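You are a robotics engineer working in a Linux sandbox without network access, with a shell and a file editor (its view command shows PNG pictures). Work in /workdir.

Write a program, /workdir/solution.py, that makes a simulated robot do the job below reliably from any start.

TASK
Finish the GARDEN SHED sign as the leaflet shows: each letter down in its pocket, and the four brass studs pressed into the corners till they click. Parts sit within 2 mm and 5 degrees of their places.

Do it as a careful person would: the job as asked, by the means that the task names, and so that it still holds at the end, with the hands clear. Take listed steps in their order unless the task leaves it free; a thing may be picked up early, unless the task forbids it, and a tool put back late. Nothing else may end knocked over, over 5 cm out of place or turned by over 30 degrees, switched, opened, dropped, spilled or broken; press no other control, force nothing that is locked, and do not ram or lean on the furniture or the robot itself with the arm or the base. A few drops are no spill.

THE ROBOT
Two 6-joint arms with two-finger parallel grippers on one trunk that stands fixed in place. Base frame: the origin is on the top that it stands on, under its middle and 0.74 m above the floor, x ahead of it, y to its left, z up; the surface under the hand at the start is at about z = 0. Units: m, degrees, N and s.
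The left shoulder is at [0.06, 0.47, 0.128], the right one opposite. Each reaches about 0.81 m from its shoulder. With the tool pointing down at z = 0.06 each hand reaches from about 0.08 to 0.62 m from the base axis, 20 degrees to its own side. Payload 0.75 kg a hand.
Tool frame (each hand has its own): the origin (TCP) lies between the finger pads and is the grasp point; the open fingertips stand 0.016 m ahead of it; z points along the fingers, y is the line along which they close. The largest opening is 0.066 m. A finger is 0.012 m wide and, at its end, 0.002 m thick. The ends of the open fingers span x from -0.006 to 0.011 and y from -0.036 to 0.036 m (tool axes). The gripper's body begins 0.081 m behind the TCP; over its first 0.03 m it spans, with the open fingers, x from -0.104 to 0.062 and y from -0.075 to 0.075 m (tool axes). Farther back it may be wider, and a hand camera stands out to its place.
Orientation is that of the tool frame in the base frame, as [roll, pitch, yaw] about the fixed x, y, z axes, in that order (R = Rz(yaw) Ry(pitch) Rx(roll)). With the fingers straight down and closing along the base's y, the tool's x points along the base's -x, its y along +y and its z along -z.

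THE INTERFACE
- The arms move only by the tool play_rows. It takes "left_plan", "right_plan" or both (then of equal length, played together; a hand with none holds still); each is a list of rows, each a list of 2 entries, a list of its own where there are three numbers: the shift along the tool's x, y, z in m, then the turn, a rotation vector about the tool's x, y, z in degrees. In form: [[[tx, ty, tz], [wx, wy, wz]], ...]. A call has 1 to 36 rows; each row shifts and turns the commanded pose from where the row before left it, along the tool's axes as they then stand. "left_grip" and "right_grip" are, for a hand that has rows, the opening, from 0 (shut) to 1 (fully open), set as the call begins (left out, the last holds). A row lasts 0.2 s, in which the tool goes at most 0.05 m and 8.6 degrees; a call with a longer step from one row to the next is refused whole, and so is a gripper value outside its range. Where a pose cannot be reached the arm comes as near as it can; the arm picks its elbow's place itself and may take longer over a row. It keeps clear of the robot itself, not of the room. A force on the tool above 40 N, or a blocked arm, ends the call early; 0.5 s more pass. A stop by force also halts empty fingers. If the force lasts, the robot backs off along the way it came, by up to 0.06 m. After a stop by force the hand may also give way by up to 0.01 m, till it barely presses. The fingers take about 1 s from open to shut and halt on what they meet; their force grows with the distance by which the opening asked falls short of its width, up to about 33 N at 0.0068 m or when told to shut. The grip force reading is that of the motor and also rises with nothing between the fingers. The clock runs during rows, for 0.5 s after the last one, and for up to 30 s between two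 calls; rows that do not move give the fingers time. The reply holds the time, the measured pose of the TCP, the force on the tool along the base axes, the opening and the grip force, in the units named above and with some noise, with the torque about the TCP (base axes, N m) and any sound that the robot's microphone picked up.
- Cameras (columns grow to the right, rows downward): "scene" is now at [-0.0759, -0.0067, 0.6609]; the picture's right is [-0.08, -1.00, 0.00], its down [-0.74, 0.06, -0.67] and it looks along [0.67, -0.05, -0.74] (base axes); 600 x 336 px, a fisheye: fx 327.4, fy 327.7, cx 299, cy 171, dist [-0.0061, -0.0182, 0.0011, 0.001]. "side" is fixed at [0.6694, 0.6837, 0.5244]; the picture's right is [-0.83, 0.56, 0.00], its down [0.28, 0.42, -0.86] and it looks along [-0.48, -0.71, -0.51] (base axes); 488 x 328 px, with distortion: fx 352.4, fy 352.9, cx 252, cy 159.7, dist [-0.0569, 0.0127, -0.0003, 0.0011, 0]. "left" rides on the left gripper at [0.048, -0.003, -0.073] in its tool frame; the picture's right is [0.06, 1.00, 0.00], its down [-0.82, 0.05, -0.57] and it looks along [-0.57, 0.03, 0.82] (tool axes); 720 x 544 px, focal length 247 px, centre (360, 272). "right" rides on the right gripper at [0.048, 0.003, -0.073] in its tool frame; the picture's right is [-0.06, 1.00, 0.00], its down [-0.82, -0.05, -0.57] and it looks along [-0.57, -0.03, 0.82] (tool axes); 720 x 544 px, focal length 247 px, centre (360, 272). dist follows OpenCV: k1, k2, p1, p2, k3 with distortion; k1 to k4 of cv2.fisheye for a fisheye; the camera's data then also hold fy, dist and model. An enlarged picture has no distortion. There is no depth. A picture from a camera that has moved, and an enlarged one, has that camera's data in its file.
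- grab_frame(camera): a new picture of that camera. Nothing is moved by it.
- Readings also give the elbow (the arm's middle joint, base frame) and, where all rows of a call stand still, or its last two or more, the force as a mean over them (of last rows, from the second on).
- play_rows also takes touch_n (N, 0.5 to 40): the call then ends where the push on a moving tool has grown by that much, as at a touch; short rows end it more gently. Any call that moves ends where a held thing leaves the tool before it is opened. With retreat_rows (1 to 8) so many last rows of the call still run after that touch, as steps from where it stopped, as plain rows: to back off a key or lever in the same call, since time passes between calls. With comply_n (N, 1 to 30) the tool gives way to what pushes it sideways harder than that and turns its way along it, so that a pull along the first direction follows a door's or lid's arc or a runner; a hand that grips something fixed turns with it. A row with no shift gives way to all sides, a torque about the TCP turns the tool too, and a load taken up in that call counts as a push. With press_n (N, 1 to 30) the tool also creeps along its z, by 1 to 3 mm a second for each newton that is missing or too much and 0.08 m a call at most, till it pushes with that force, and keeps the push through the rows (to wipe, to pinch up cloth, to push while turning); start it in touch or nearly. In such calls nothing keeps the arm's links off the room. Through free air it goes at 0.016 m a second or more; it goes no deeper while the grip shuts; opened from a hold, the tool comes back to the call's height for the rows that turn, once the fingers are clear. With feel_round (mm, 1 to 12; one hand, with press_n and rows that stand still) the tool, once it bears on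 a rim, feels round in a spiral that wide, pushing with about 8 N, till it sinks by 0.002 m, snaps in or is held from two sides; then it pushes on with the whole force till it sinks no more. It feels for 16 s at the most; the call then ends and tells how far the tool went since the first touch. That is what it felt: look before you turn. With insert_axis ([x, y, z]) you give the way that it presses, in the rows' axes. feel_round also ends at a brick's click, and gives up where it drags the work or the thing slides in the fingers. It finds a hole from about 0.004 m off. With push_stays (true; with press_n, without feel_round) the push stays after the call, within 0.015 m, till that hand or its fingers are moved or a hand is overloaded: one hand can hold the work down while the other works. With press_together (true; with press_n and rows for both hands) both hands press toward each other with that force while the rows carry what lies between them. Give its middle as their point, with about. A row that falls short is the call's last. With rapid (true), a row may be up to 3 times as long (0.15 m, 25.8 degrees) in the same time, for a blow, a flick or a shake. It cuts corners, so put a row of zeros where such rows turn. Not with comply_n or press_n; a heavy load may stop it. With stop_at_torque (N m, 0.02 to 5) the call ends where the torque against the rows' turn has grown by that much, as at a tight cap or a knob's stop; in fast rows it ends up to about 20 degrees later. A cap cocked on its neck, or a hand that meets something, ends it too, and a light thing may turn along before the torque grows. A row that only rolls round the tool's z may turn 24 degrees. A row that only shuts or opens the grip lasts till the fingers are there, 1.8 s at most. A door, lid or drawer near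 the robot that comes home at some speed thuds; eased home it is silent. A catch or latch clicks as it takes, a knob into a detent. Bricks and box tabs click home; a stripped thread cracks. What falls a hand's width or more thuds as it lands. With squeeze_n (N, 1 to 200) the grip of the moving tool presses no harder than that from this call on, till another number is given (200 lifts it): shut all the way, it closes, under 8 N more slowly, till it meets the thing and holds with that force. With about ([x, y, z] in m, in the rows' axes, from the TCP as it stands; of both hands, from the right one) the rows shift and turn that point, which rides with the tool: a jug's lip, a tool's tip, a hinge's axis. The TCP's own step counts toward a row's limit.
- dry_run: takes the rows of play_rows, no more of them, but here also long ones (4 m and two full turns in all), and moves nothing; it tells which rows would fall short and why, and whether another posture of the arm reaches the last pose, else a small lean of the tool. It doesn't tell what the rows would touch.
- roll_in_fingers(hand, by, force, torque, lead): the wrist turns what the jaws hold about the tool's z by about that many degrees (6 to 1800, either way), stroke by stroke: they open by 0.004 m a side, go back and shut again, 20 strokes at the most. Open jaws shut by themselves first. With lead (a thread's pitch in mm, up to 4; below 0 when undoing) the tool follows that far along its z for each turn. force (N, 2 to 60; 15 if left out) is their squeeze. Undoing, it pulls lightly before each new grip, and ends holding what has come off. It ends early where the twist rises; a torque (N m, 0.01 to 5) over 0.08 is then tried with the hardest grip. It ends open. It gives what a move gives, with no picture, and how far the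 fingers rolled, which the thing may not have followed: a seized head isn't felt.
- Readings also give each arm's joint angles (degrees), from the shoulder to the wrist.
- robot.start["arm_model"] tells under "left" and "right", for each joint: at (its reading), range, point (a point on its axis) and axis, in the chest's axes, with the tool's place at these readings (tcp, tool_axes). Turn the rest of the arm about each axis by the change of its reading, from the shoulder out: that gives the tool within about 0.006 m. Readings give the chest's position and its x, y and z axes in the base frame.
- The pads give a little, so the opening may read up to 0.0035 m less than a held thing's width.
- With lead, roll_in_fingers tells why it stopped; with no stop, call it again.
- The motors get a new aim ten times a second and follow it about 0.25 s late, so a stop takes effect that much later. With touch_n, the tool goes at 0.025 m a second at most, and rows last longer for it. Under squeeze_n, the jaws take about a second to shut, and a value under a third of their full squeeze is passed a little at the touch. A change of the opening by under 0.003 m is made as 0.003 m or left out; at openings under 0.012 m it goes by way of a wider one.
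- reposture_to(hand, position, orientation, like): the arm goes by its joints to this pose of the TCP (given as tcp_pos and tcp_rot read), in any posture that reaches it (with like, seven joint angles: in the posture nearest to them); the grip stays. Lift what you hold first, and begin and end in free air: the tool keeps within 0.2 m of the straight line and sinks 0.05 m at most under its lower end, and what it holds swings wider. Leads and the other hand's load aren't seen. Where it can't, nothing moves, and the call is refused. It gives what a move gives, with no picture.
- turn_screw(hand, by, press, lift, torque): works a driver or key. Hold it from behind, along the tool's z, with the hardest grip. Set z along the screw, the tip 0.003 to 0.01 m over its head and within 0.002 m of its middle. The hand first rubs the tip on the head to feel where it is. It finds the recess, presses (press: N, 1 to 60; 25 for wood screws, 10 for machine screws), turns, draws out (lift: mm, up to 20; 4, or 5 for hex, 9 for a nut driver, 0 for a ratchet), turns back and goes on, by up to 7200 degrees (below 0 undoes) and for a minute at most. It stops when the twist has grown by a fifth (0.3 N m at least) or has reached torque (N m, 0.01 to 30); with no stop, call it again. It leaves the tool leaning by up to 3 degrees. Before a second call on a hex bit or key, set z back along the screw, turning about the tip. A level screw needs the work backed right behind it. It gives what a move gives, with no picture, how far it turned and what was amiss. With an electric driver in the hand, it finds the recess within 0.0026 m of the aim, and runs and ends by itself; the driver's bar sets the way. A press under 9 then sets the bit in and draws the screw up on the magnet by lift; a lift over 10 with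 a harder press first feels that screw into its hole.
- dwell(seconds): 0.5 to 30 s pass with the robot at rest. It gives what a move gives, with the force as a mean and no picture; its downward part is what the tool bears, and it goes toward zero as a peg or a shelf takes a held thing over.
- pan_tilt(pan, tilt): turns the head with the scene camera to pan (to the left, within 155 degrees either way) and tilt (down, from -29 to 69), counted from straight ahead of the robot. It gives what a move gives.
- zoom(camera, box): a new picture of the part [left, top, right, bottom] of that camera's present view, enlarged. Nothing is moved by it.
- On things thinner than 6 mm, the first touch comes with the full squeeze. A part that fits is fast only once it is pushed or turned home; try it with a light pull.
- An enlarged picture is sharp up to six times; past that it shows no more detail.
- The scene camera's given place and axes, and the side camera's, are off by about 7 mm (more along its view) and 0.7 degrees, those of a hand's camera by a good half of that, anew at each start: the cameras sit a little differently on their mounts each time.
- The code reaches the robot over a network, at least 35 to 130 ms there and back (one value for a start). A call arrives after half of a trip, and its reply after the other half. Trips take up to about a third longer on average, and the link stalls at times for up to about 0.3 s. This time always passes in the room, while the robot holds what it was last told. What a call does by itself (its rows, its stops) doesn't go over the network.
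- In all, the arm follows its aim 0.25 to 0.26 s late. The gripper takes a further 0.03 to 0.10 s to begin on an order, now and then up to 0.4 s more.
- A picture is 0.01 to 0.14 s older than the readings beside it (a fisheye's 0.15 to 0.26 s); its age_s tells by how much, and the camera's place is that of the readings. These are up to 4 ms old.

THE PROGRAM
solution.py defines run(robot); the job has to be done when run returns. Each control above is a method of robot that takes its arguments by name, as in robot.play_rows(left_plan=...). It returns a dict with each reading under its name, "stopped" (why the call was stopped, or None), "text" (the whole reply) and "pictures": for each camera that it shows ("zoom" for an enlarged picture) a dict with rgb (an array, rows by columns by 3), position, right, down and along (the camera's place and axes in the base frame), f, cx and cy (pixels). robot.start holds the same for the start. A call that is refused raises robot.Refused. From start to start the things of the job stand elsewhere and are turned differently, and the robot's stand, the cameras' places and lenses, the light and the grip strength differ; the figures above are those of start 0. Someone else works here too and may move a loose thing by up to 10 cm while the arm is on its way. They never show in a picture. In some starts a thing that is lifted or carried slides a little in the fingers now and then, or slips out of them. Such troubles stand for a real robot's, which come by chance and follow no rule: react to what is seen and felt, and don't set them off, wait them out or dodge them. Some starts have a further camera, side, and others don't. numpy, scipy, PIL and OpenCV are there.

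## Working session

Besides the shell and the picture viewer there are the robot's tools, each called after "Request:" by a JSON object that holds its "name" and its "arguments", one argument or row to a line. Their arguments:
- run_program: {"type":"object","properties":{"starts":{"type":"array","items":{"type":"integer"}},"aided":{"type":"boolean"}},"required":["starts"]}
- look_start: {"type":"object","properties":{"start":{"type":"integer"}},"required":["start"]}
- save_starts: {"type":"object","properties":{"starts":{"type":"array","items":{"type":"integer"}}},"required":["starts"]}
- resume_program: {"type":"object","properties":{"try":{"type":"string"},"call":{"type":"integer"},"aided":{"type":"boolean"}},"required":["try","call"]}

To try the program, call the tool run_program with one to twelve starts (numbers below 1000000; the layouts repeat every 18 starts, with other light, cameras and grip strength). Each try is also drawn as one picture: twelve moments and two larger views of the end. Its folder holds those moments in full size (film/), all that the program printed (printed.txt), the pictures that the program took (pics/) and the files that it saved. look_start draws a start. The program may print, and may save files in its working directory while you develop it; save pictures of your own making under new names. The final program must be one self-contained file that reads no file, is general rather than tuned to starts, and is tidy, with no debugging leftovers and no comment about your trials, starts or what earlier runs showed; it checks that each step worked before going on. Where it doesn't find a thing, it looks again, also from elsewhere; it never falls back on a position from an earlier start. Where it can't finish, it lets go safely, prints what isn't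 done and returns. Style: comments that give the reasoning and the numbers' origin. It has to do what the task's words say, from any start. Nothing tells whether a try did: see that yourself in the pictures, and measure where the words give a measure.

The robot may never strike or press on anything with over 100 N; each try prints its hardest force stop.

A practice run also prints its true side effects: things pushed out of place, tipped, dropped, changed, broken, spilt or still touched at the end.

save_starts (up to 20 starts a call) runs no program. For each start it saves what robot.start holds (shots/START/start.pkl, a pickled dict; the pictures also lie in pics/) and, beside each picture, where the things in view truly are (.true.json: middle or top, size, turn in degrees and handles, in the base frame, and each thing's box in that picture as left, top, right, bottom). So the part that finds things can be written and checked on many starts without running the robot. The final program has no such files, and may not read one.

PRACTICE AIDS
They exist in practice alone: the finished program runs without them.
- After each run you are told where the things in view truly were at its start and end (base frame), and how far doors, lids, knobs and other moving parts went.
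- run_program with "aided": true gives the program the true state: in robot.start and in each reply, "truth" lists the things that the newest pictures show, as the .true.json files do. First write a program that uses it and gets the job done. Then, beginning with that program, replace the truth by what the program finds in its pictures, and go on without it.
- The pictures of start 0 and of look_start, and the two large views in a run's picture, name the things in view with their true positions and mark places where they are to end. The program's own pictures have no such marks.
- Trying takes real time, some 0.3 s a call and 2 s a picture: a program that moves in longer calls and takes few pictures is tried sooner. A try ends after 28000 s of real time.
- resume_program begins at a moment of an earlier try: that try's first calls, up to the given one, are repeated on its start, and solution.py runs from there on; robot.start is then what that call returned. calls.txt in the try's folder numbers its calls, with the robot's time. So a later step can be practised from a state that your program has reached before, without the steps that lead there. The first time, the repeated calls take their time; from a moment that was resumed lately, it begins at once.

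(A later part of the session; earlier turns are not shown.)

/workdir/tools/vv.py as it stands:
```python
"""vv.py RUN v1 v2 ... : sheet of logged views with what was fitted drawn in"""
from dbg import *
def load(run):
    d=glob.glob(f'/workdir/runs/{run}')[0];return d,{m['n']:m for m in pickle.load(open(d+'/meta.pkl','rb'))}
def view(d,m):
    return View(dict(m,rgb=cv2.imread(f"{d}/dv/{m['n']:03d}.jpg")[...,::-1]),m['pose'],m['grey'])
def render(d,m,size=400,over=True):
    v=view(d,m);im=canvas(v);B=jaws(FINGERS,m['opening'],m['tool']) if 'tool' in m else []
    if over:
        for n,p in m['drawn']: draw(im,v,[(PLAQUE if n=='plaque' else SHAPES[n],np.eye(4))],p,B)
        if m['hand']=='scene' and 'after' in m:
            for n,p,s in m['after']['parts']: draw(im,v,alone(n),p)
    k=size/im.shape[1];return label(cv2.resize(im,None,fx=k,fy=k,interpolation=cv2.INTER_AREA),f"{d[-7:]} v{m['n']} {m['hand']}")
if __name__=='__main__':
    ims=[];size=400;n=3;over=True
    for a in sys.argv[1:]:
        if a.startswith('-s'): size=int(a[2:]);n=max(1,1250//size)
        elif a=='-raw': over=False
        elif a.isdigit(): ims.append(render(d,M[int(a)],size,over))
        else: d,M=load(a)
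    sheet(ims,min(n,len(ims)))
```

Request:
{"name": "run_program", "arguments": {
  "starts": [100,101,102,103,104,105,106,107,108,109,110,111]
}}

```text
start 100: the program ran to its end; ended at 852 s after 606 calls; force stops 0; side effects: none; picture: runs/019_start100/film.png
truly, at the start (base frame, m): shed plaque middle [0.317, 0.035, 0.014], turned -98.0 degrees; cut g letter middle [0.47, -0.297, 0.026], turned -2.0 degrees; cut a letter middle [0.365, 0.37, 0.026], turned -102.0 degrees; cut r letter middle [0.298, 0.402, 0.026], turned -91.0 degrees; cut d letter middle [0.384, -0.219, 0.026], turned -14.0 degrees; cut e letter middle [0.447, 0.259, 0.026], turned 74.0 degrees; cut n letter middle [0.263, 0.333, 0.026], turned 83.0 degrees; cut s letter middle [0.293, -0.236, 0.026], turned 99.0 degrees; cut h letter middle [0.37, -0.28, 0.026], turned -79.0 degrees; cut e letter middle [0.294, -0.32, 0.026], turned -38.0 degrees; cut d letter middle [0.366, 0.252, 0.026], turned -66.0 degrees; brass corner stud middle [0.557, 0.396, 0.009], turned -92.0 degrees; brass corner stud middle [0.463, 0.46, 0.009], turned -2.0 degrees; brass corner stud middle [0.48, -0.2, 0.02], turned -90.0 degrees; brass corner stud middle [0.559, -0.181, 0.009], turned 88.0 degrees; letter board middle [0.38, 0.33, 0.009], turned -90.0 degrees
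truly, at the end (base frame, m): shed plaque middle [0.317, 0.035, 0.014], turned -98.0 degrees; cut g letter middle [0.355, 0.139, 0.029], turned -98.0 degrees; cut a letter middle [0.349, 0.096, 0.029], turned -98.0 degrees; cut r letter middle [0.344, 0.054, 0.029], turned -98.0 degrees; cut d letter middle [0.261, -0.023, 0.029], turned -98.0 degrees; cut e letter middle [0.266, 0.02, 0.029], turned -98.0 degrees; cut n letter middle [0.326, -0.075, 0.029], turned -98.0 degrees; cut s letter middle [0.278, 0.106, 0.029], turned -98.0 degrees; cut h letter middle [0.272, 0.063, 0.029], turned 82.0 degrees; cut e letter middle [0.332, -0.032, 0.029], turned -98.0 degrees; cut d letter middle [0.338, 0.011, 0.029], turned -97.0 degrees; brass corner stud middle [0.263, 0.192, 0.03], turned -171.0 degrees; brass corner stud middle [0.388, 0.175, 0.03], turned 45.0 degrees; brass corner stud middle [0.349, -0.118, 0.03], turned 33.0 degrees; brass corner stud middle [0.224, -0.102, 0.03], turned 164.0 degrees; blue t-shirt middle [0.36, -0.607, 0.011], its own corners (two of the hem, then the upper outer ends) [[0.314, -0.45, 0.009], [0.406, -0.45, 0.01], [0.46, -0.552, 0.01], [0.259, -0.552, 0.01]], the middle of its top edge [0.36, -0.424, 0.002], 29% lying open
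The sign is finished.

start 101: the program ran to its end; ended at 1074 s after 719 calls; force stops 0; side effects: none; picture: runs/019_start101/film.png
truly, at the start (base frame, m): shed plaque middle [0.39, -0.055, 0.014], turned -90.0 degrees; cut g letter middle [0.521, -0.365, 0.02], turned -92.0 degrees; cut a letter middle [0.277, 0.319, 0.022], turned -129.0 degrees; cut r letter middle [0.368, 0.207, 0.026], turned -167.0 degrees; cut d letter middle [0.431, -0.263, 0.026], turned 91.0 degrees; cut e letter middle [0.431, 0.163, 0.026], turned -10.0 degrees; cut n letter middle [0.267, 0.213, 0.026], turned -176.0 degrees; cut s letter middle [0.295, -0.314, 0.026], turned -43.0 degrees; cut h letter middle [0.39, -0.345, 0.026], turned 19.0 degrees; cut e letter middle [0.29, -0.38, 0.026], turned -94.0 degrees; cut d letter middle [0.438, 0.288, 0.026], turned -43.0 degrees; brass corner stud middle [0.38, 0.126, 0.009], turned -170.0 degrees; brass corner stud middle [0.541, 0.173, 0.009], turned -115.0 degrees; brass corner stud middle [0.48, -0.3, 0.02], turned -90.0 degrees; brass corner stud middle [0.421, -0.452, 0.009], turned 36.0 degrees; letter board middle [0.38, 0.23, 0.009], turned -90.0 degrees
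truly, at the end (base frame, m): shed plaque middle [0.39, -0.055, 0.014], turned -90.0 degrees; cut g letter middle [0.414, 0.052, 0.029], turned -90.0 degrees; cut a letter middle [0.414, 0.009, 0.029], turned -90.0 degrees; cut r letter middle [0.414, -0.033, 0.029], turned -90.0 degrees; cut d letter middle [0.414, -0.076, 0.029], turned -90.0 degrees; cut e letter middle [0.342, -0.077, 0.029], turned -90.0 degrees; cut n letter middle [0.414, -0.162, 0.029], turned 90.0 degrees; cut s letter middle [0.342, 0.01, 0.029], turned -90.0 degrees; cut h letter middle [0.342, -0.033, 0.029], turned 90.0 degrees; cut e letter middle [0.414, -0.119, 0.029], turned -90.0 degrees; cut d letter middle [0.342, -0.12, 0.029], turned -90.0 degrees; brass corner stud middle [0.316, 0.093, 0.03], turned -132.0 degrees; brass corner stud middle [0.316, -0.203, 0.03], turned -163.0 degrees; brass corner stud middle [0.442, -0.203, 0.03], turned 82.0 degrees; brass corner stud middle [0.442, 0.093, 0.03], turned 78.0 degrees; blue t-shirt middle [0.36, -0.707, 0.011], its own corners (two of the hem, then the upper outer ends) [[0.315, -0.55, 0.009], [0.407, -0.549, 0.01], [0.46, -0.652, 0.01], [0.259, -0.652, 0.01]], the middle of its top edge [0.36, -0.524, 0.002], 29% lying open
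Trying again: the A is not where it was
The sign is finished.

start 102: the program ran to its end; ended at 932 s after 640 calls; force stops 0; side effects: none; picture: runs/019_start102/film.png
truly, at the start (base frame, m): shed plaque middle [0.336, -0.091, 0.014], turned 173.0 degrees; cut g letter middle [0.355, -0.236, 0.017], turned 145.0 degrees; cut a letter middle [0.393, 0.307, 0.026], turned -141.0 degrees; cut r letter middle [0.283, 0.299, 0.026], turned 162.0 degrees; cut d letter middle [0.432, -0.34, 0.026], turned -96.0 degrees; cut e letter middle [0.425, 0.185, 0.026], turned 124.0 degrees; cut n letter middle [0.276, 0.197, 0.026], turned -36.0 degrees; cut s letter middle [0.262, -0.28, 0.026], turned 52.0 degrees; cut h letter middle [0.299, -0.406, 0.026], turned -131.0 degrees; cut e letter middle [0.372, -0.31, 0.026], turned 1.0 degrees; cut d letter middle [0.471, 0.259, 0.026], turned 6.0 degrees; brass corner stud middle [0.487, 0.358, 0.009], turned -1.0 degrees; brass corner stud middle [0.285, 0.14, 0.009], turned 38.0 degrees; brass corner stud middle [0.48, -0.3, 0.02], turned -90.0 degrees; brass corner stud middle [0.542, -0.406, 0.009], turned -29.0 degrees; letter board middle [0.38, 0.23, 0.009], turned -90.0 degrees
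truly, at the end (base frame, m): shed plaque middle [0.336, -0.091, 0.014], turned 173.0 degrees; cut g letter middle [0.44, -0.128, 0.029], turned 173.0 degrees; cut a letter middle [0.397, -0.123, 0.029], turned 173.0 degrees; cut r letter middle [0.354, -0.118, 0.029], turned 173.0 degrees; cut d letter middle [0.312, -0.112, 0.029], turned 173.0 degrees; cut e letter middle [0.32, -0.041, 0.029], turned 173.0 degrees; cut n letter middle [0.227, -0.102, 0.029], turned 173.0 degrees; cut s letter middle [0.406, -0.052, 0.029], turned 173.0 degrees; cut h letter middle [0.363, -0.046, 0.029], turned 173.0 degrees; cut e letter middle [0.269, -0.107, 0.029], turned 173.0 degrees; cut d letter middle [0.277, -0.036, 0.029], turned 173.0 degrees; brass corner stud middle [0.477, -0.161, 0.03], turned 154.0 degrees; brass corner stud middle [0.198, 0.0, 0.03], turned -166.0 degrees; brass corner stud middle [0.183, -0.125, 0.03], turned -48.0 degrees; brass corner stud middle [0.492, -0.036, 0.03], turned 17.0 degrees; blue t-shirt middle [0.36, -0.707, 0.011], its own corners (two of the hem, then the upper outer ends) [[0.314, -0.55, 0.009], [0.406, -0.55, 0.01], [0.46, -0.652, 0.01], [0.259, -0.652, 0.01]], the middle of its top edge [0.36, -0.524, 0.002], 29% lying open
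Trying again: the G is not where it was
The sign is finished.

start 103: the program ran to its end; ended at 991 s after 704 calls; force stops 0; side effects: none; picture: runs/019_start103/film.png
truly, at the start (base frame, m): shed plaque middle [0.39, -0.055, 0.014], turned -90.0 degrees; cut g letter middle [0.28, -0.398, 0.026], turned 129.0 degrees; cut a letter middle [0.357, 0.33, 0.017], turned 66.0 degrees; cut r letter middle [0.474, 0.324, 0.018], turned 78.0 degrees; cut d letter middle [0.432, -0.304, 0.026], turned -124.0 degrees; cut e letter middle [0.37, 0.19, 0.026], turned -76.0 degrees; cut n letter middle [0.301, 0.183, 0.026], turned 29.0 degrees; cut s letter middle [0.521, -0.417, 0.018], turned -44.0 degrees; cut h letter middle [0.264, -0.306, 0.026], turned 7.0 degrees; cut e letter middle [0.368, -0.418, 0.026], turned -115.0 degrees; cut d letter middle [0.447, 0.173, 0.026], turned 11.0 degrees; brass corner stud middle [0.48, 0.27, 0.02], turned -90.0 degrees; brass corner stud middle [0.497, 0.101, 0.009], turned 0.0 degrees; brass corner stud middle [0.4, -0.251, 0.009], turned -145.0 degrees; brass corner stud middle [0.519, -0.28, 0.009], turned 47.0 degrees; letter board middle [0.38, 0.23, 0.009], turned -90.0 degrees
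truly, at the end (base frame, m): shed plaque middle [0.39, -0.055, 0.014], turned -90.0 degrees; cut g letter middle [0.414, 0.052, 0.029], turned -90.0 degrees; cut a letter middle [0.414, 0.009, 0.029], turned -90.0 degrees; cut r letter middle [0.414, -0.034, 0.029], turned -90.0 degrees; cut d letter middle [0.414, -0.076, 0.029], turned -90.0 degrees; cut e letter middle [0.342, -0.077, 0.029], turned -90.0 degrees; cut n letter middle [0.414, -0.163, 0.029], turned -90.0 degrees; cut s letter middle [0.342, 0.009, 0.029], turned 90.0 degrees; cut h letter middle [0.342, -0.033, 0.029], turned 90.0 degrees; cut e letter middle [0.414, -0.119, 0.029], turned -90.0 degrees; cut d letter middle [0.342, -0.119, 0.029], turned -90.0 degrees; brass corner stud middle [0.316, 0.093, 0.03], turned 29.0 degrees; brass corner stud middle [0.442, 0.093, 0.03], turned -126.0 degrees; brass corner stud middle [0.442, -0.203, 0.03], turned -63.0 degrees; brass corner stud middle [0.316, -0.203, 0.03], turned 97.0 degrees; blue t-shirt middle [0.36, -0.707, 0.011], its own corners (two of the hem, then the upper outer ends) [[0.314, -0.55, 0.009], [0.406, -0.55, 0.01], [0.46, -0.652, 0.01], [0.259, -0.652, 0.01]], the middle of its top edge [0.36, -0.524, 0.002], 29% lying open
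The sign is finished.

start 104: the program ran to its end; ended at 1004 s after 719 calls; force stops 0; side effects: none; picture: runs/019_start104/film.png
truly, at the start (base frame, m): shed plaque middle [0.357, -0.094, 0.014], turned 171.0 degrees; cut g letter middle [0.341, -0.274, 0.026], turned -59.0 degrees; cut a letter middle [0.407, 0.227, 0.026], turned 103.0 degrees; cut r letter middle [0.295, 0.312, 0.026], turned 65.0 degrees; cut d letter middle [0.443, -0.304, 0.026], turned -16.0 degrees; cut e letter middle [0.369, 0.157, 0.026], turned -89.0 degrees; cut n letter middle [0.269, 0.169, 0.026], turned -43.0 degrees; cut s letter middle [0.273, -0.251, 0.022], turned 39.0 degrees; cut h letter middle [0.382, -0.415, 0.026], turned -130.0 degrees; cut e letter middle [0.29, -0.38, 0.026], turned -94.0 degrees; cut d letter middle [0.458, 0.289, 0.026], turned -109.0 degrees; brass corner stud middle [0.549, 0.232, 0.009], turned 17.0 degrees; brass corner stud middle [0.485, 0.193, 0.02], turned -90.0 degrees; brass corner stud middle [0.518, -0.251, 0.009], turned -75.0 degrees; brass corner stud middle [0.405, -0.25, 0.009], turned -121.0 degrees; letter board middle [0.385, 0.234, 0.009], turned -90.0 degrees
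truly, at the end (base frame, m): shed plaque middle [0.357, -0.094, 0.014], turned 171.0 degrees; cut g letter middle [0.459, -0.134, 0.029], turned 171.0 degrees; cut a letter middle [0.417, -0.128, 0.029], turned 171.0 degrees; cut r letter middle [0.374, -0.121, 0.029], turned 171.0 degrees; cut d letter middle [0.331, -0.115, 0.029], turned 171.0 degrees; cut e letter middle [0.343, -0.044, 0.029], turned 171.0 degrees; cut n letter middle [0.247, -0.101, 0.029], turned 171.0 degrees; cut s letter middle [0.428, -0.057, 0.029], turned -9.0 degrees; cut h letter middle [0.385, -0.05, 0.029], turned 171.0 degrees; cut e letter middle [0.289, -0.108, 0.029], turned 171.0 degrees; cut d letter middle [0.3, -0.037, 0.029], turned 171.0 degrees; brass corner stud middle [0.514, -0.044, 0.03], turned -59.0 degrees; brass corner stud middle [0.495, -0.168, 0.03], turned 66.0 degrees; brass corner stud middle [0.202, -0.123, 0.03], turned 147.0 degrees; brass corner stud middle [0.222, 0.002, 0.03], turned -1.0 degrees; blue t-shirt middle [0.36, -0.707, 0.011], its own corners (two of the hem, then the upper outer ends) [[0.315, -0.55, 0.009], [0.407, -0.549, 0.01], [0.46, -0.652, 0.01], [0.259, -0.652, 0.01]], the middle of its top edge [0.36, -0.524, 0.002], 29% lying open
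Trying again: the G is not where it was
Trying again: the N does not find its way in
The sign is finished.

start 105: the program ran to its end; ended at 962 s after 728 calls; force stops 0; side effects: none; picture: runs/019_start105/film.png
truly, at the start (base frame, m): shed plaque middle [0.309, 0.037, 0.014], turned -25.0 degrees; cut g letter middle [0.365, -0.2, 0.026], turned -82.0 degrees; cut a letter middle [0.319, 0.367, 0.026], turned -87.0 degrees; cut r letter middle [0.226, 0.332, 0.017], turned -104.0 degrees; cut d letter middle [0.432, -0.24, 0.026], turned -96.0 degrees; cut e letter middle [0.388, 0.364, 0.026], turned 146.0 degrees; cut n letter middle [0.276, 0.254, 0.026], turned -77.0 degrees; cut s letter middle [0.509, -0.148, 0.018], turned 88.0 degrees; cut h letter middle [0.418, -0.31, 0.026], turned -158.0 degrees; cut e letter middle [0.296, -0.314, 0.026], turned 67.0 degrees; cut d letter middle [0.446, 0.296, 0.026], turned -20.0 degrees; brass corner stud middle [0.441, 0.421, 0.008], turned -131.0 degrees; brass corner stud middle [0.542, 0.322, 0.009], turned 165.0 degrees; brass corner stud middle [0.48, -0.2, 0.02], turned -90.0 degrees; brass corner stud middle [0.479, -0.352, 0.009], turned 43.0 degrees; letter board middle [0.38, 0.33, 0.009], turned -90.0 degrees
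truly, at the end (base frame, m): shed plaque middle [0.309, 0.037, 0.014], turned -25.0 degrees; cut g letter middle [0.221, 0.104, 0.029], turned -25.0 degrees; cut a letter middle [0.26, 0.086, 0.029], turned -24.0 degrees; cut r letter middle [0.226, 0.332, 0.017], turned -104.0 degrees; cut d letter middle [0.347, -0.034, 0.029], turned -24.0 degrees; cut e letter middle [0.378, 0.032, 0.029], turned -24.0 degrees; cut n letter middle [0.416, 0.014, 0.029], turned -24.0 degrees; cut s letter middle [0.23, 0.02, 0.029], turned -25.0 degrees; cut h letter middle [0.27, 0.003, 0.029], turned 155.0 degrees; cut e letter middle [0.308, -0.016, 0.029], turned -25.0 degrees; cut d letter middle [0.338, 0.05, 0.029], turned -25.0 degrees; brass corner stud middle [0.143, 0.031, 0.03], turned -1.0 degrees; brass corner stud middle [0.196, 0.146, 0.03], turned -125.0 degrees; brass corner stud middle [0.413, -0.092, 0.03], turned -72.0 degrees; brass corner stud middle [0.465, 0.023, 0.03], turned 57.0 degrees; blue t-shirt middle [0.36, -0.607, 0.011], its own corners (two of the hem, then the upper outer ends) [[0.314, -0.45, 0.009], [0.406, -0.45, 0.01], [0.46, -0.552, 0.01], [0.259, -0.552, 0.01]], the middle of its top edge [0.36, -0.424, 0.002], 29% lying open
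Trying again: no R can be reached
Trying again: no R can be reached
Trying again: no R can be reached
Trying again: no R can be reached
Trying again: no R can be reached
Trying again: no R can be reached
Trying again: no R can be reached
Trying again: no R can be reached
Trying again: no R can be reached
Trying again: no R can be reached
Trying again: the H is not where it was
Trying again: no R can be reached
Trying again: no R can be reached
Trying again: no R can be reached
Trying again: no R can be reached
Trying again: no R can be reached
Trying again: no R can be reached
Trying again: no R can be reached
Trying again: no R can be reached
Trying again: no R can be reached
Trying again: no R can be reached
Not done: R (place 3) is not in

start 106: the program ran to its end; ended at 1114 s after 724 calls; force stops 0; side effects: none; picture: runs/019_start106/film.png
truly, at the start (base frame, m): shed plaque middle [0.315, -0.083, 0.014], turned 175.0 degrees; cut g letter middle [0.355, -0.236, 0.017], turned -168.0 degrees; cut a letter middle [0.333, 0.322, 0.018], turned 84.0 degrees; cut r letter middle [0.227, 0.25, 0.017], turned -43.0 degrees; cut d letter middle [0.434, -0.339, 0.026], turned -96.0 degrees; cut e letter middle [0.367, 0.245, 0.026], turned -5.0 degrees; cut n letter middle [0.367, 0.18, 0.026], turned 106.0 degrees; cut s letter middle [0.268, -0.279, 0.026], turned 56.0 degrees; cut h letter middle [0.47, -0.28, 0.026], turned 101.0 degrees; cut e letter middle [0.273, -0.351, 0.026], turned 128.0 degrees; cut d letter middle [0.444, 0.27, 0.026], turned 26.0 degrees; brass corner stud middle [0.542, 0.24, 0.009], turned 16.0 degrees; brass corner stud middle [0.478, 0.102, 0.009], turned -172.0 degrees; brass corner stud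 middle [0.345, -0.475, 0.008], turned -29.0 degrees; brass corner stud middle [0.543, -0.425, 0.009], turned -69.0 degrees; letter board middle [0.38, 0.23, 0.009], turned -90.0 degrees
truly, at the end (base frame, m): shed plaque middle [0.315, -0.083, 0.014], turned 175.0 degrees; cut g letter middle [0.42, -0.116, 0.029], turned 176.0 degrees; cut a letter middle [0.377, -0.112, 0.029], turned 175.0 degrees; cut r letter middle [0.334, -0.109, 0.029], turned 175.0 degrees; cut d letter middle [0.291, -0.105, 0.029], turned 175.0 degrees; cut e letter middle [0.297, -0.034, 0.029], turned 175.0 degrees; cut n letter middle [0.206, -0.098, 0.029], turned 175.0 degrees; cut s letter middle [0.383, -0.04, 0.029], turned 175.0 degrees; cut h letter middle [0.34, -0.037, 0.029], turned -5.0 degrees; cut e letter middle [0.249, -0.102, 0.029], turned 175.0 degrees; cut d letter middle [0.254, -0.03, 0.029], turned 175.0 degrees; brass corner stud middle [0.458, -0.147, 0.03], turned -39.0 degrees; brass corner stud middle [0.163, -0.123, 0.03], turned -7.0 degrees; brass corner stud middle [0.173, 0.003, 0.03], turned -110.0 degrees; brass corner stud middle [0.468, -0.021, 0.03], turned -105.0 degrees; blue t-shirt middle [0.36, -0.707, 0.011], its own corners (two of the hem, then the upper outer ends) [[0.315, -0.55, 0.009], [0.407, -0.549, 0.01], [0.46, -0.652, 0.01], [0.259, -0.652, 0.01]], the middle of its top edge [0.36, -0.524, 0.002], 29% lying open
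The sign is finished.

start 107: the program ran to its end; ended at 1061 s after 716 calls; force stops 0; side effects: none; picture: runs/019_start107/film.png
truly, at the start (base frame, m): shed plaque middle [0.325, -0.09, 0.014], turned -178.0 degrees; cut g letter middle [0.379, -0.345, 0.026], turned -71.0 degrees; cut a letter middle [0.31, 0.264, 0.026], turned -46.0 degrees; cut r letter middle [0.223, 0.309, 0.017], turned -98.0 degrees; cut d letter middle [0.52, -0.261, 0.019], turned 101.0 degrees; cut e letter middle [0.384, 0.167, 0.026], turned 58.0 degrees; cut n letter middle [0.266, 0.197, 0.026], turned 108.0 degrees; cut s letter middle [0.238, -0.298, 0.018], turned -67.0 degrees; cut h letter middle [0.434, -0.411, 0.026], turned -12.0 degrees; cut e letter middle [0.285, -0.393, 0.026], turned -6.0 degrees; cut d letter middle [0.432, 0.255, 0.026], turned 33.0 degrees; brass corner stud middle [0.513, 0.141, 0.009], turned 29.0 degrees; brass corner stud middle [0.57, 0.285, 0.008], turned 146.0 degrees; brass corner stud middle [0.451, -0.226, 0.009], turned -116.0 degrees; brass corner stud middle [0.48, -0.38, 0.02], turned -90.0 degrees; letter board middle [0.38, 0.23, 0.009], turned -90.0 degrees
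truly, at the end (base frame, m): shed plaque middle [0.325, -0.09, 0.014], turned -178.0 degrees; cut g letter middle [0.433, -0.111, 0.029], turned -178.0 degrees; cut a letter middle [0.39, -0.112, 0.029], turned -178.0 degrees; cut r letter middle [0.348, -0.113, 0.029], turned -179.0 degrees; cut d letter middle [0.304, -0.114, 0.029], turned -179.0 degrees; cut e letter middle [0.302, -0.042, 0.029], turned -178.0 degrees; cut n letter middle [0.218, -0.116, 0.029], turned -178.0 degrees; cut s letter middle [0.388, -0.04, 0.029], turned 1.0 degrees; cut h letter middle [0.346, -0.041, 0.029], turned -178.0 degrees; cut e letter middle [0.261, -0.115, 0.029], turned -178.0 degrees; cut d letter middle [0.259, -0.043, 0.029], turned -178.0 degrees; brass corner stud middle [0.175, -0.02, 0.03], turned -15.0 degrees; brass corner stud middle [0.179, -0.146, 0.03], turned -158.0 degrees; brass corner stud middle [0.471, -0.012, 0.03], turned -83.0 degrees; brass corner stud middle [0.475, -0.138, 0.03], turned 70.0 degrees; blue t-shirt middle [0.36, -0.707, 0.011], its own corners (two of the hem, then the upper outer ends) [[0.315, -0.55, 0.009], [0.407, -0.549, 0.01], [0.46, -0.652, 0.01], [0.259, -0.652, 0.01]], the middle of its top edge [0.36, -0.524, 0.002], 29% lying open
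Trying again: the R is not where it was
The sign is finished.

start 108: the program ran to its end; ended at 1036 s after 728 calls; force stops 0; side effects: none; picture: runs/019_start108/film.png
truly, at the start (base frame, m): shed plaque middle [0.39, -0.055, 0.014], turned -90.0 degrees; cut g letter middle [0.398, -0.289, 0.026], turned 163.0 degrees; cut a letter middle [0.503, 0.186, 0.026], turned 51.0 degrees; cut r letter middle [0.258, 0.298, 0.026], turned -117.0 degrees; cut d letter middle [0.265, -0.276, 0.026], turned 81.0 degrees; cut e letter middle [0.344, 0.26, 0.026], turned -112.0 degrees; cut n letter middle [0.24, 0.2, 0.018], turned 166.0 degrees; cut s letter middle [0.288, -0.352, 0.026], turned -121.0 degrees; cut h letter middle [0.518, -0.387, 0.023], turned 116.0 degrees; cut e letter middle [0.294, -0.431, 0.019], turned 164.0 degrees; cut d letter middle [0.382, 0.193, 0.026], turned -92.0 degrees; brass corner stud middle [0.455, 0.326, 0.009], turned -179.0 degrees; brass corner stud middle [0.425, 0.126, 0.009], turned 171.0 degrees; brass corner stud middle [0.48, -0.3, 0.02], turned -90.0 degrees; brass corner stud middle [0.471, -0.229, 0.009], turned 28.0 degrees; letter board middle [0.38, 0.23, 0.009], turned -90.0 degrees
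truly, at the end (base frame, m): shed plaque middle [0.365, -0.072, 0.014], turned -89.0 degrees; cut g letter middle [0.388, 0.036, 0.029], turned -89.0 degrees; cut a letter middle [0.388, -0.007, 0.029], turned -89.0 degrees; cut r letter middle [0.389, -0.05, 0.029], turned -89.0 degrees; cut d letter middle [0.39, -0.093, 0.029], turned -89.0 degrees; cut e letter middle [0.317, -0.094, 0.029], turned -89.0 degrees; cut n letter middle [0.391, -0.179, 0.029], turned -89.0 degrees; cut s letter middle [0.316, -0.008, 0.029], turned 91.0 degrees; cut h letter middle [0.317, -0.051, 0.029], turned 91.0 degrees; cut e letter middle [0.39, -0.136, 0.029], turned -89.0 degrees; cut d letter middle [0.319, -0.137, 0.029], turned -89.0 degrees; brass corner stud middle [0.289, 0.075, 0.03], turned 24.0 degrees; brass corner stud middle [0.415, 0.077, 0.03], turned 79.0 degrees; brass corner stud middle [0.42, -0.219, 0.03], turned 170.0 degrees; brass corner stud middle [0.294, -0.221, 0.03], turned -124.0 degrees; blue t-shirt middle [0.36, -0.707, 0.011], its own corners (two of the hem, then the upper outer ends) [[0.314, -0.55, 0.009], [0.406, -0.55, 0.01], [0.46, -0.652, 0.01], [0.259, -0.652, 0.01]], the middle of its top edge [0.36, -0.524, 0.002], 29% lying open
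Trying again: the plaque is not where it was
The sign is finished.

start 109: the program ran to its end; ended at 1038 s after 760 calls; force stops 0; side effects: none; picture: runs/019_start109/film.png
truly, at the start (base frame, m): shed plaque middle [0.345, -0.057, 0.014], turned 18.0 degrees; cut g letter middle [0.386, -0.277, 0.026], turned 17.0 degrees; cut a letter middle [0.367, 0.297, 0.026], turned 10.0 degrees; cut r letter middle [0.268, 0.306, 0.026], turned -18.0 degrees; cut d letter middle [0.432, -0.34, 0.026], turned -96.0 degrees; cut e letter middle [0.418, 0.155, 0.026], turned 109.0 degrees; cut n letter middle [0.327, 0.2, 0.026], turned 115.0 degrees; cut s letter middle [0.26, -0.275, 0.026], turned 148.0 degrees; cut h letter middle [0.372, -0.405, 0.026], turned 25.0 degrees; cut e letter middle [0.3, -0.401, 0.026], turned 21.0 degrees; cut d letter middle [0.477, 0.203, 0.026], turned -2.0 degrees; brass corner stud middle [0.48, 0.27, 0.02], turned -90.0 degrees; brass corner stud middle [0.546, 0.296, 0.009], turned 56.0 degrees; brass corner stud middle [0.48, -0.3, 0.02], turned -90.0 degrees; letter board middle [0.38, 0.23, 0.009], turned -90.0 degrees; spelling board middle [0.38, -0.34, 0.009], turned -90.0 degrees
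truly, at the end (base frame, m): shed plaque middle [0.345, -0.057, 0.014], turned 18.0 degrees; cut g letter middle [0.235, -0.068, 0.029], turned 19.0 degrees; cut a letter middle [0.276, -0.054, 0.029], turned 18.0 degrees; cut r letter middle [0.317, -0.041, 0.029], turned 18.0 degrees; cut d letter middle [0.358, -0.027, 0.029], turned 18.0 degrees; cut e letter middle [0.381, -0.095, 0.029], turned 18.0 degrees; cut n letter middle [0.44, -0.001, 0.029], turned -162.0 degrees; cut s letter middle [0.299, -0.122, 0.029], turned -162.0 degrees; cut h letter middle [0.339, -0.109, 0.029], turned 18.0 degrees; cut e letter middle [0.399, -0.013, 0.029], turned 18.0 degrees; cut d letter middle [0.422, -0.082, 0.029], turned 19.0 degrees; brass corner stud middle [0.469, 0.039, 0.03], turned -98.0 degrees; brass corner stud middle [0.509, -0.081, 0.03], turned -59.0 degrees; brass corner stud middle [0.228, -0.173, 0.03], turned 87.0 degrees; brass corner stud middle [0.188, -0.054, 0.03], turned 126.0 degrees; blue t-shirt middle [0.36, -0.707, 0.011], its own corners (two of the hem, then the upper outer ends) [[0.315, -0.55, 0.009], [0.407, -0.549, 0.01], [0.46, -0.652, 0.01], [0.259, -0.652, 0.01]], the middle of its top edge [0.36, -0.524, 0.002], 29% lying open
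Trying again: the stud does not find its way in
The sign is finished.

start 110: the program ran to its end; ended at 1013 s after 689 calls; force stops 0; side effects: none; picture: runs/019_start110/film.png
truly, at the start (base frame, m): shed plaque middle [0.36, -0.101, 0.014], turned 5.0 degrees; cut g letter middle [0.497, -0.433, 0.017], turned 90.0 degrees; cut a letter middle [0.339, 0.294, 0.026], turned 176.0 degrees; cut r letter middle [0.269, 0.318, 0.022], turned -41.0 degrees; cut d letter middle [0.429, -0.291, 0.026], turned -148.0 degrees; cut e letter middle [0.261, 0.235, 0.026], turned -61.0 degrees; cut n letter middle [0.244, 0.143, 0.021], turned -43.0 degrees; cut s letter middle [0.285, -0.403, 0.026], turned -124.0 degrees; cut h letter middle [0.297, -0.238, 0.017], turned -67.0 degrees; cut e letter middle [0.466, -0.364, 0.026], turned 65.0 degrees; cut d letter middle [0.432, 0.23, 0.026], turned -104.0 degrees; brass corner stud middle [0.489, 0.359, 0.009], turned -172.0 degrees; brass corner stud middle [0.48, 0.19, 0.02], turned -90.0 degrees; brass corner stud middle [0.48, -0.3, 0.02], turned -90.0 degrees; brass corner stud middle [0.542, -0.263, 0.009], turned -69.0 degrees; letter board middle [0.38, 0.23, 0.009], turned -90.0 degrees
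truly, at the end (base frame, m): shed plaque middle [0.36, -0.101, 0.014], turned 5.0 degrees; cut g letter middle [0.251, -0.086, 0.029], turned 5.0 degrees; cut a letter middle [0.294, -0.082, 0.029], turned 5.0 degrees; cut r letter middle [0.337, -0.078, 0.029], turned 5.0 degrees; cut d letter middle [0.38, -0.075, 0.029], turned 5.0 degrees; cut e letter middle [0.386, -0.147, 0.029], turned 5.0 degrees; cut n letter middle [0.465, -0.068, 0.029], turned -175.0 degrees; cut s letter middle [0.3, -0.153, 0.029], turned -175.0 degrees; cut h letter middle [0.343, -0.15, 0.029], turned -175.0 degrees; cut e letter middle [0.423, -0.071, 0.029], turned 5.0 degrees; cut d letter middle [0.428, -0.143, 0.029], turned 5.0 degrees; brass corner stud middle [0.514, -0.162, 0.03], turned 36.0 degrees; brass corner stud middle [0.209, -0.061, 0.03], turned -10.0 degrees; brass corner stud middle [0.219, -0.187, 0.03], turned -43.0 degrees; brass corner stud middle [0.504, -0.036, 0.03], turned -152.0 degrees; blue t-shirt middle [0.36, -0.707, 0.011], its own corners (two of the hem, then the upper outer ends) [[0.315, -0.55, 0.009], [0.407, -0.549, 0.01], [0.46, -0.652, 0.01], [0.259, -0.652, 0.01]], the middle of its top edge [0.36, -0.524, 0.002], 29% lying open
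The sign is finished.

start 111: the program ran to its end; ended at 1098 s after 710 calls; force stops 0; side effects: none; picture: runs/019_start111/film.png
truly, at the start (base frame, m): shed plaque middle [0.422, 0.004, 0.014], turned -84.0 degrees; cut g letter middle [0.343, -0.213, 0.026], turned 104.0 degrees; cut a letter middle [0.366, 0.356, 0.026], turned -135.0 degrees; cut r letter middle [0.288, 0.373, 0.02], turned -177.0 degrees; cut d letter middle [0.346, -0.315, 0.026], turned -172.0 degrees; cut e letter middle [0.299, 0.304, 0.026], turned -173.0 degrees; cut n letter middle [0.301, 0.236, 0.026], turned 91.0 degrees; cut s letter middle [0.255, -0.228, 0.026], turned -53.0 degrees; cut h letter middle [0.413, -0.234, 0.026], turned -101.0 degrees; cut e letter middle [0.283, -0.334, 0.026], turned -92.0 degrees; cut d letter middle [0.462, 0.27, 0.026], turned 133.0 degrees; brass corner stud middle [0.48, 0.32, 0.02], turned -90.0 degrees; brass corner stud middle [0.558, 0.288, 0.009], turned 89.0 degrees; brass corner stud middle [0.467, -0.173, 0.009], turned 67.0 degrees; brass corner stud middle [0.355, -0.403, 0.009], turned -95.0 degrees; spelling board middle [0.371, -0.291, 0.009], turned -88.0 degrees
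truly, at the end (base frame, m): shed plaque middle [0.422, 0.004, 0.014], turned -84.0 degrees; cut g letter middle [0.436, 0.113, 0.029], turned -84.0 degrees; cut a letter middle [0.44, 0.071, 0.029], turned -85.0 degrees; cut r letter middle [0.444, 0.028, 0.029], turned -85.0 degrees; cut d letter middle [0.448, -0.015, 0.029], turned -84.0 degrees; cut e letter middle [0.377, -0.021, 0.029], turned -84.0 degrees; cut n letter middle [0.456, -0.1, 0.029], turned -84.0 degrees; cut s letter middle [0.368, 0.064, 0.029], turned 95.0 degrees; cut h letter middle [0.372, 0.021, 0.029], turned 95.0 degrees; cut e letter middle [0.452, -0.058, 0.029], turned -85.0 degrees; cut d letter middle [0.38, -0.065, 0.029], turned -84.0 degrees; brass corner stud middle [0.334, 0.144, 0.03], turned 146.0 degrees; brass corner stud middle [0.46, 0.157, 0.03], turned -93.0 degrees; brass corner stud middle [0.488, -0.138, 0.03], turned 42.0 degrees; brass corner stud middle [0.363, -0.15, 0.03], turned -100.0 degrees; blue t-shirt middle [0.36, -0.657, 0.011], its own corners (two of the hem, then the upper outer ends) [[0.315, -0.5, 0.009], [0.407, -0.499, 0.01], [0.46, -0.602, 0.01], [0.259, -0.602, 0.01]], the middle of its top edge [0.36, -0.474, 0.002], 29% lying open
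The sign is finished.
```

```bash
cd /workdir; python tools/sum.py 019 | grep -v "no R can" | cut -c1-260; grep -n "route R\|STUDY\|SURVEY" runs/019_start105/trace.txt | cut -c1-330 | head -24
```

```text
019_start100 852s real 1325 F17 phantoms 0 lA>.. rG>. lR>. lN>. lD>. rE>. rH>. rS>. lE>. rD>.. ro>.P lo90v lo48>.(proud 1.1)P ro90v ro48>.P lo90v lo48>.P  
019_start101 1074s real 1563 F18 phantoms 0 lA33 lA>. rG34v lG>. lR>. lNv rN>. rD>. rE>.. rH>. rS>. lE>. lD>..... ro>.P lo90v lo48>.P lo180v lo90v ro48>..P ro180v ro90v lo48>.P LOW v23:A0.26 v131:D0.58 v141:D0.69
      c57 v23 Trying again: the A is not where it was
019_start102 932s real 1377 F13 phantoms 0 lAv rA>. rG91v rG rG>. lRv rR>. lN>. rD>. rE>.. rH>. rS>. lE>. lD>. lo>.P ro>.P lo90v ro48>..P ro180v ro90v ro48>.P LOW v38:G0.14
      c122 v38 Trying again: the G is not where it was
      c605 v179 ! None right hand out of reach, approached as far as the arm can: row 2 (row 2: the arm would meet the robot's body; short by 0.00
019_start103 990s real 1503 F16 phantoms 0 lA90v lA>. rGv lG>. lR43>.... lNv rN>. rD>. rE>. rH>..... rS46>. lE>....... lD>. ro>.P ro>.P lo>.P lo90v lo48>.P LOW v28:A0.67
019_start104 1004s real 1525 F15 phantoms 0 lAv rA>. rG rG>... lRv rR>... lN>..........>. rD>. rE>. rH>.. rS36>. lE>. lD>. ro>.P ro>.P lov ro>.P lo180v lo90v ro48>.P LOW v34:G0.14
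      c100 v34 Trying again: the G is not where it was
      c288 v88 Trying again: the N does not find its way in
019_start105 938s real 1548 F18 phantoms 0 lA>.. rG>.. lN>. lD>..... lE>. rH rH>. rS45v lS>. rE>. rD>. lo48>.P ro>.P lo180v lo90v lo48>.P ro180v ro90v lo48>.P LOW v100:H0.10
      c304 v100 Trying again: the H is not where it was
019_start106 1113s real 1595 F16 phantoms 1 lA47v rA>.. rG89v rG>. lR89v rR>... lN>. rD>. rE>. rH>. rS>. lE>. lD>. ro48>.P lo90v ro48>.P lo180v lo90v ro48>.P ro180v ro90v ro48>...(proud 1.2)P  
019_start107 1060s real 1600 F15 phantoms 0 lA>.. rG>.. lR90v rR rR>...... lN>. rD29>. rE>... rH>. rS27>... lE>. lD>... lo>.P lo48>.P ro>.P ro180v lo90v ro48>.P LOW v58:R0.04
      c152 v58 Trying again: the R is not where it was
019_start108 1036s real 1552 F15 phantoms 0 lA>>...(proud 1.1) rG>.. lR>... lN44v rN>.. rD>. rE30>. rH33>. rS>.. lE>.. lD>. ro>.P lo90v lo48>.P ro180v ro90v ro48>.P lo180v lo90v lo48>.P  
      c64 v25 Trying again: the plaque is not where it was
019_start109 1037s real 1623 F21 phantoms 0 lA>. rG>.. lR>. lN>. rD>. rE>... rH>... rS>. lE>. lD>...... ro>.........v ro>.P lo>.P ro>.(proud 1.5)P lo180v lo90v ro48>.P  
      c543 v174 Trying again: the stud does not find its way in
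019_start110 1013s real 1522 F17 phantoms 1 lA>. rG40>. lR33>... rN>. rD>. rE>.. rH89v rH>. rS>. lEv rE>... lDv rD>. lo>.P ro>.(proud 1.6)P lo90v ro48>.P ro180v lo89v ro48>....P LOW v91:H0.48
019_start111 1098s real 1588 F15 phantoms 0 lA>. rGv lG>. lR31>.. lNv rN>. rD>.. rE>.. rH>.... rS>.. lE>.. lD>. lo>. lo90v lo48>.P ro180v ro90v ro48>.P ro180v ro90v ro48>.P LOW v73:D0.64 v106:H0.69
1:   7      6 v1   SURVEY [317.6 36.8 27.0 t0 az0 h-24] filled 0 new: A[324.6 366.4 26.0 t0 az0 h-87] E[393.7 363.7 26.0 t0 az0 h145] S?[518.9 -147.1 18.5 t45 az88 h88] D[452.1 296.5 26.0 t0 az0 h-19] H[429.9 -309.3 26.0 t0 az0 h23] R?[232.0 330.6 17.1 t91 az-161 h-142] G[375.8 -199.8 26.0 t0 az0 h-82] E[307.7 -314.7 26.0 t0 az0
4:  33     58 v12  SURVEY [317.6 36.8 27.0 t0 az0 h-24] filled 0 new:  gone: [] real 91
5:  37     67 v14  STUDY stud [490.0 -350.0 12.0 t0 az0 h0] -> stud[490.1 -351.1 8.0 t180 az160 h-175]
6:  41     78 v16  STUDY stud [494.0 -200.0 12.0 t0 az0 h0] -> stud[490.1 -198.9 19.7 t0 az42 h-0]
7:  43     81 v17  STUDY S [518.9 -147.1 18.5 t45 az88 h88] -> S[518.7 -147.0 18.6 t45 az88 h-91]
8:  49     96 v19  STUDY stud [546.0 322.0 12.0 t0 az0 h0] -> stud[548.3 324.5 7.9 t180 az-77 h-180]
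9:  51    100 v20  STUDY R [232.0 330.6 17.1 t91 az-161 h-142] -> R[231.5 330.9 17.1 t90 az-161 h18]
10:  55    107 v22  STUDY stud [440.0 422.0 12.0 t0 az0 h0] -> stud[445.6 422.9 9.4 t48 az87 h87]
33:  85    144 v33  SURVEY [317.7 36.8 27.0 t0 az0 h-24] filled 1 new:  gone: [] real 216
68: 132    193 v48  SURVEY [317.7 36.8 27.0 t0 az0 h-24] filled 2 new:  gone: [] real 293
69: 132    193 v48    route R [231.5 330.9 17.1 t90 az-161 h18] cost inf left 34 lean 90
70: 132    193 v48    route R [231.5 330.9 17.1 t90 az-161 h18] cost inf left 34 lean 90
72: 136    193 v49  SURVEY [317.7 36.8 27.0 t0 az0 h-24] filled 2 new:  gone: [] real 300
73: 136    193 v49    route R [231.5 330.9 17.1 t90 az-161 h18] cost inf left 34 lean 90
74: 136    193 v49    route R [231.5 330.9 17.1 t90 az-161 h18] cost inf left 34 lean 90
76: 140    193 v50  SURVEY [317.7 36.8 27.0 t0 az0 h-24] filled 2 new:  gone: [] real 308
77: 140    193 v50    route R [231.5 330.9 17.1 t90 az-161 h18] cost inf left 34 lean 90
78: 140    193 v50    route R [231.5 330.9 17.1 t90 az-161 h18] cost inf left 34 lean 90
80: 144    193 v51  SURVEY [317.7 36.8 27.0 t0 az0 h-24] filled 2 new:  gone: [] real 315
81: 144    193 v51    route R [231.5 330.9 17.1 t90 az-161 h18] cost inf left 34 lean 90
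82: 144    193 v51    route R [231.5 330.9 17.1 t90 az-161 h18] cost inf left 34 lean 90
84: 148    193 v52  SURVEY [317.7 36.8 27.0 t0 az0 h-24] filled 2 new:  gone: [] real 321
85: 148    193 v52    route R [231.5 330.9 17.1 t90 az-161 h18] cost inf left 34 lean 90
86: 148    193 v52    route R [231.5 330.9 17.1 t90 az-161 h18] cost inf left 34 lean 90
```

```bash
cd /workdir; python tools/vv.py -s410 019_start105 20 019_start107 57 58 019_start106 60 ; grep -n "route R\|TAKE.* R " runs/0*/trace.txt | grep "t9[01]\|t89" | cut -c1-200 | head -40; cat tools/dbg.py | head -60
```

```text
runs/015_start69/trace.txt:75: 136    191 v48    route R [218.6 327.6 17.1 t89 az-161 h13] cost 10.26 left 46 lean 16
runs/015_start69/trace.txt:76: 136    191 v48  TAKE left R [218.6 327.6 17.1 t89 az-161 h13] q [-29.  -2. 139. -13.  54. -37.] room [0.26]
runs/015_start69/trace.txt:87: 153    224 v52    route R [129.8 -75.6 17.1 t91 az-132 h-137] cost 5.18 right 46 lean 16
runs/015_start69/trace.txt:88: 153    224 v52  TAKE right R [129.8 -75.6 17.1 t91 az-132 h-137] q [  84.   13.  117.  -15.   38. -132.] room [1.23]
runs/015_start70/trace.txt:84: 160    265 v52    route R [229.1 257.7 17.0 t90 az-169 h34] cost 5.29 left 46 lean 15
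runs/015_start70/trace.txt:85: 160    265 v52  TAKE left R [229.1 257.7 17.0 t90 az-169 h34] q [-66.  -2. 139.  23.  40.  84.] room [1.26]
runs/015_start71/trace.txt:60: 122    205 v45    route R [225.6 311.3 17.0 t90 az-167 h172] cost 6.07 left 46 lean 7
runs/015_start71/trace.txt:61: 122    205 v45  TAKE left R [225.6 311.3 17.0 t90 az-167 h172] q [-50. -14. 144.   8.  47. -72.] room [0.96]
runs/016_start70/trace.txt:122: 207    320 v64    route R [229.2 258.1 17.0 t90 az-169 h24] cost inf left 34 lean 90
runs/016_start70/trace.txt:123: 207    320 v64    route R [229.2 258.1 17.0 t90 az-169 h24] cost 5.47 left 46 lean 7
runs/016_start70/trace.txt:124: 207    320 v64  TAKE left R [229.2 258.1 17.0 t90 az-169 h24] q [-60.  -2. 137.  11.  41.  99.] room [1.87]
runs/016_start70/trace.txt:138: 228    357 v68    route R [231.9 254.4 23.2 t90 az-155 h115] cost 3.63 left 34 lean 22
runs/016_start70/trace.txt:139: 228    357 v68  TAKE left R [231.9 254.4 23.2 t90 az-155 h115] q [ -70.    1.  134.   30.   50. -118.] room [5.54]
runs/016_start79/trace.txt:194: 305    467 v84    route R [159.6 7.0 23.4 t90 az17 h-73] cost 6.17 left 46 lean 47
runs/016_start79/trace.txt:195: 305    467 v84  TAKE left R [159.6 7.0 23.4 t90 az17 h-73] q [ -69.   13.  126. -108.   19.   16.] room [8.89]
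runs/016_start79/trace.txt:220: 342    533 v92    route R [383.2 -77.5 44.1 t89 az-3 h171] cost 5.07 right 46 lean 14
runs/016_start79/trace.txt:221: 342    533 v92  TAKE right R [383.2 -77.5 44.1 t89 az-3 h171] q [45. 41. 64. 11. 85. 49.] room [1.43]
runs/019_start105/trace.txt:69: 132    193 v48    route R [231.5 330.9 17.1 t90 az-161 h18] cost inf left 34 lean 90
runs/019_start105/trace.txt:70: 132    193 v48    route R [231.5 330.9 17.1 t90 az-161 h18] cost inf left 34 lean 90
runs/019_start105/trace.txt:73: 136    193 v49    route R [231.5 330.9 17.1 t90 az-161 h18] cost inf left 34 lean 90
runs/019_start105/trace.txt:74: 136    193 v49    route R [231.5 330.9 17.1 t90 az-161 h18] cost inf left 34 lean 90
runs/019_start105/trace.txt:77: 140    193 v50    route R [231.5 330.9 17.1 t90 az-161 h18] cost inf left 34 lean 90
runs/019_start105/trace.txt:78: 140    193 v50    route R [231.5 330.9 17.1 t90 az-161 h18] cost inf left 34 lean 90
runs/019_start105/trace.txt:81: 144    193 v51    route R [231.5 330.9 17.1 t90 az-161 h18] cost inf left 34 lean 90
runs/019_start105/trace.txt:82: 144    193 v51    route R [231.5 330.9 17.1 t90 az-161 h18] cost inf left 34 lean 90
runs/019_start105/trace.txt:85: 148    193 v52    route R [231.5 330.9 17.1 t90 az-161 h18] cost inf left 34 lean 90
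runs/019_start105/trace.txt:86: 148    193 v52    route R [231.5 330.9 17.1 t90 az-161 h18] cost inf left 34 lean 90
runs/019_start105/trace.txt:89: 152    193 v53    route R [231.5 330.9 17.1 t90 az-161 h18] cost inf left 34 lean 90
runs/019_start105/trace.txt:90: 152    193 v53    route R [231.5 330.9 17.1 t90 az-161 h18] cost inf left 34 lean 90
runs/019_start105/trace.txt:93: 156    193 v54    route R [231.5 330.9 17.1 t90 az-161 h18] cost inf left 34 lean 90
runs/019_start105/trace.txt:94: 156    193 v54    route R [231.5 330.9 17.1 t90 az-161 h18] cost inf left 34 lean 90
runs/019_start105/trace.txt:97: 160    193 v55    route R [231.5 330.9 17.1 t90 az-161 h18] cost inf left 34 lean 90
runs/019_start105/trace.txt:98: 160    193 v55    route R [231.5 330.9 17.1 t90 az-161 h18] cost inf left 34 lean 90
runs/019_start105/trace.txt:101: 164    193 v56    route R [231.5 330.9 17.1 t90 az-161 h18] cost inf left 34 lean 90
runs/019_start105/trace.txt:102: 164    193 v56    route R [231.5 330.9 17.1 t90 az-161 h18] cost inf left 34 lean 90
runs/019_start105/trace.txt:105: 168    193 v57    route R [231.5 330.9 17.1 t90 az-161 h18] cost inf left 34 lean 90
runs/019_start105/trace.txt:106: 168    193 v57    route R [231.5 330.9 17.1 t90 az-161 h18] cost inf left 34 lean 90
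runs/019_start105/trace.txt:508: 688    938 v203   route R [231.5 330.9 17.1 t90 az-161 h18] cost inf left 34 lean 90
runs/019_start105/trace.txt:509: 688    938 v203   route R [231.5 330.9 17.1 t90 az-161 h18] cost inf left 34 lean 90
runs/019_start105/trace.txt:512: 692    938 v204   route R [231.5 330.9 17.1 t90 az-161 h18] cost inf left 34 lean 90
import sys,pickle,glob,time
sys.path.insert(0,'/workdir/tools')
from lib import *
np.set_printoptions(precision=2,suppress=True,linewidth=200)
def L(s): return pickle.load(open(glob.glob(f'/workdir/runs/00[67]_start{s}/log.pkl')[0],'rb'))
def TR(s): return pickle.load(open(glob.glob(f'/workdir/runs/00[67]_start{s}/truth.pkl')[0],'rb'))
def campose(p): return frame(Rotation.from_matrix(np.array([p['right'],p['down'],p['along']]).T).as_matrix(),np.array(p['position'])*1000)
def readpose(r,h): return frame(Rotation.from_euler('xyz',r[h+'_tcp_rot'],degrees=True).as_matrix(),np.array(r[h+'_tcp_pos'])*1000)
def canvas(view,k=1,gamma=0.75):
    im=(255*(view.rgb[:,:,::-1]/255)**gamma).astype(np.uint8)
    return cv2.resize(im,None,fx=k,fy=k,interpolation=cv2.INTER_CUBIC)
def draw(im,view,pieces,pose,blockers=(),k=1,col=None):
    o=Outline(view,pieces,pose,blockers,most=3000)
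    if len(o)==0: return im
    _,uv,_=o.drawn(pose);_,t,_=o.measure(pose,1.5)
    for u,w in zip(uv,t):
        u=(u+.5)*k-.5
        cv2.circle(im,(int(u[0]*16),int(u[1]*16)),12,col or (0,int(255*w),int(255*(1-w))),-1,cv2.LINE_AA,4)
    return im
def sheet(ims,n,path='/workdir/v/a.png'):
    ims=list(ims)
    h=max(i.shape[0] for i in ims);w=max(i.shape[1] for i in ims)
    ims=[cv2.copyMakeBorder(i,0,h-i.shape[0],0,w-i.shape[1],0) for i in ims]
    while len(ims)%n: ims.append(ims[0]*0)
    cv2.imwrite(path,np.vstack([np.hstack(ims[i:i+n]) for i in range(0,len(ims),n)]))
def crop(im,view,P,half,size,k=1):
    u=(view.project(P)+.5)*k;h=int(half*view.scale(P)*k)
    return cv2.resize(cv2.getRectSubPix(im,(2*h,2*h),tuple(map(float,u))),(size,size),interpolation=cv2.INTER_AREA)
def label(im,s):
    cv2.putText(im,s,(2,12),0,.42,(0,0,0),3);cv2.putText(im,s,(2,12),0,.42,(255,255,0),1);return im
def mosaic0(pics,f=1000.):
    lo=np.min([-np.array([p['cx'],p['cy']])/p['f'] for p in pics],0);hi=np.max([(np.array(p['rgb'].shape[1::-1])-[p['cx'],p['cy']])/p['f'] for p in pics],0)
    size=((hi-lo)*f).astype(int);out=np.zeros((size[1],size[0],3),np.uint8);c=-lo*f
    for p in pics:
        k=f/p['f'];o=c-.5-k*(np.array([p['cx'],p['cy']])-.5)
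        cv2.warpAffine(p['rgb'],np.array([[k,0,o[0]],[0,k,o[1]]]),tuple(size),out,cv2.INTER_LINEAR,cv2.BORDER_TRANSPARENT)
    return dict(pics[0],rgb=out,f=f,cx=c[0],cy=c[1])
def sview(s):
    lg=L(s);tr=TR(s)
    m=mosaic0([lg[k]['pic'] for k in (1,2,4,3)]);v=View(m,campose(m))
    t=[t for t in tr if 'plaque' in t['name']][0]
    PL=shift(t['centre'][0]*1000,t['centre'][1]*1000,27)@turn(Z,t['yaw']);P=[(PLAQUE,np.eye(4))]
    f=Fit([v],P,PL,[15,15,15,2,2,2],3,start=slide(v,P,PL,25,grain=2)[0])
    v.pose=PL@inv(f.pose)@v.pose
    v.grey=np.median(v.colours_at(np.array([[x,y,0.] for x in(100,130) for y in range(-300,301,20)])),0)
    return v,tr,PL
def hgrey(lg,h):
    e=[e for e in lg if e['cam']==h and e['tag']=='board'][0];v=View(e['pic'],campose(e['pic']));s=1 if h=='left' else -1
    px=v.rgb[::4,::4].reshape(-1,3);px=px[(px.mean(1)>70)&(px.mean(1)<235)];lo=np.log(px)@CONTRAST
    px=px[(lo[:,1]>-.3)&(lo[:,2]>-.35)];lo=np.log(px)@CONTRAST
    return np.median(px[lo[:,2]<np.percentile(lo[:,2],30)],0)
_G=[]
def scene_of(s):
    import lib
    lg=L(s)
    if not _G: _G.append(Gallery());lib.Gallery=lambda:_G[0]
    sc=Scene(None);v=mosaic([lg[k]['pic'] for k in (2,4,3)],campose(lg[2]['pic']));sc.survey(v);return sc,v
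class FakeRobot:
    start=pickle.load(open('/workdir/shots/0/start.pkl','rb'))
def load_scene(s):
```

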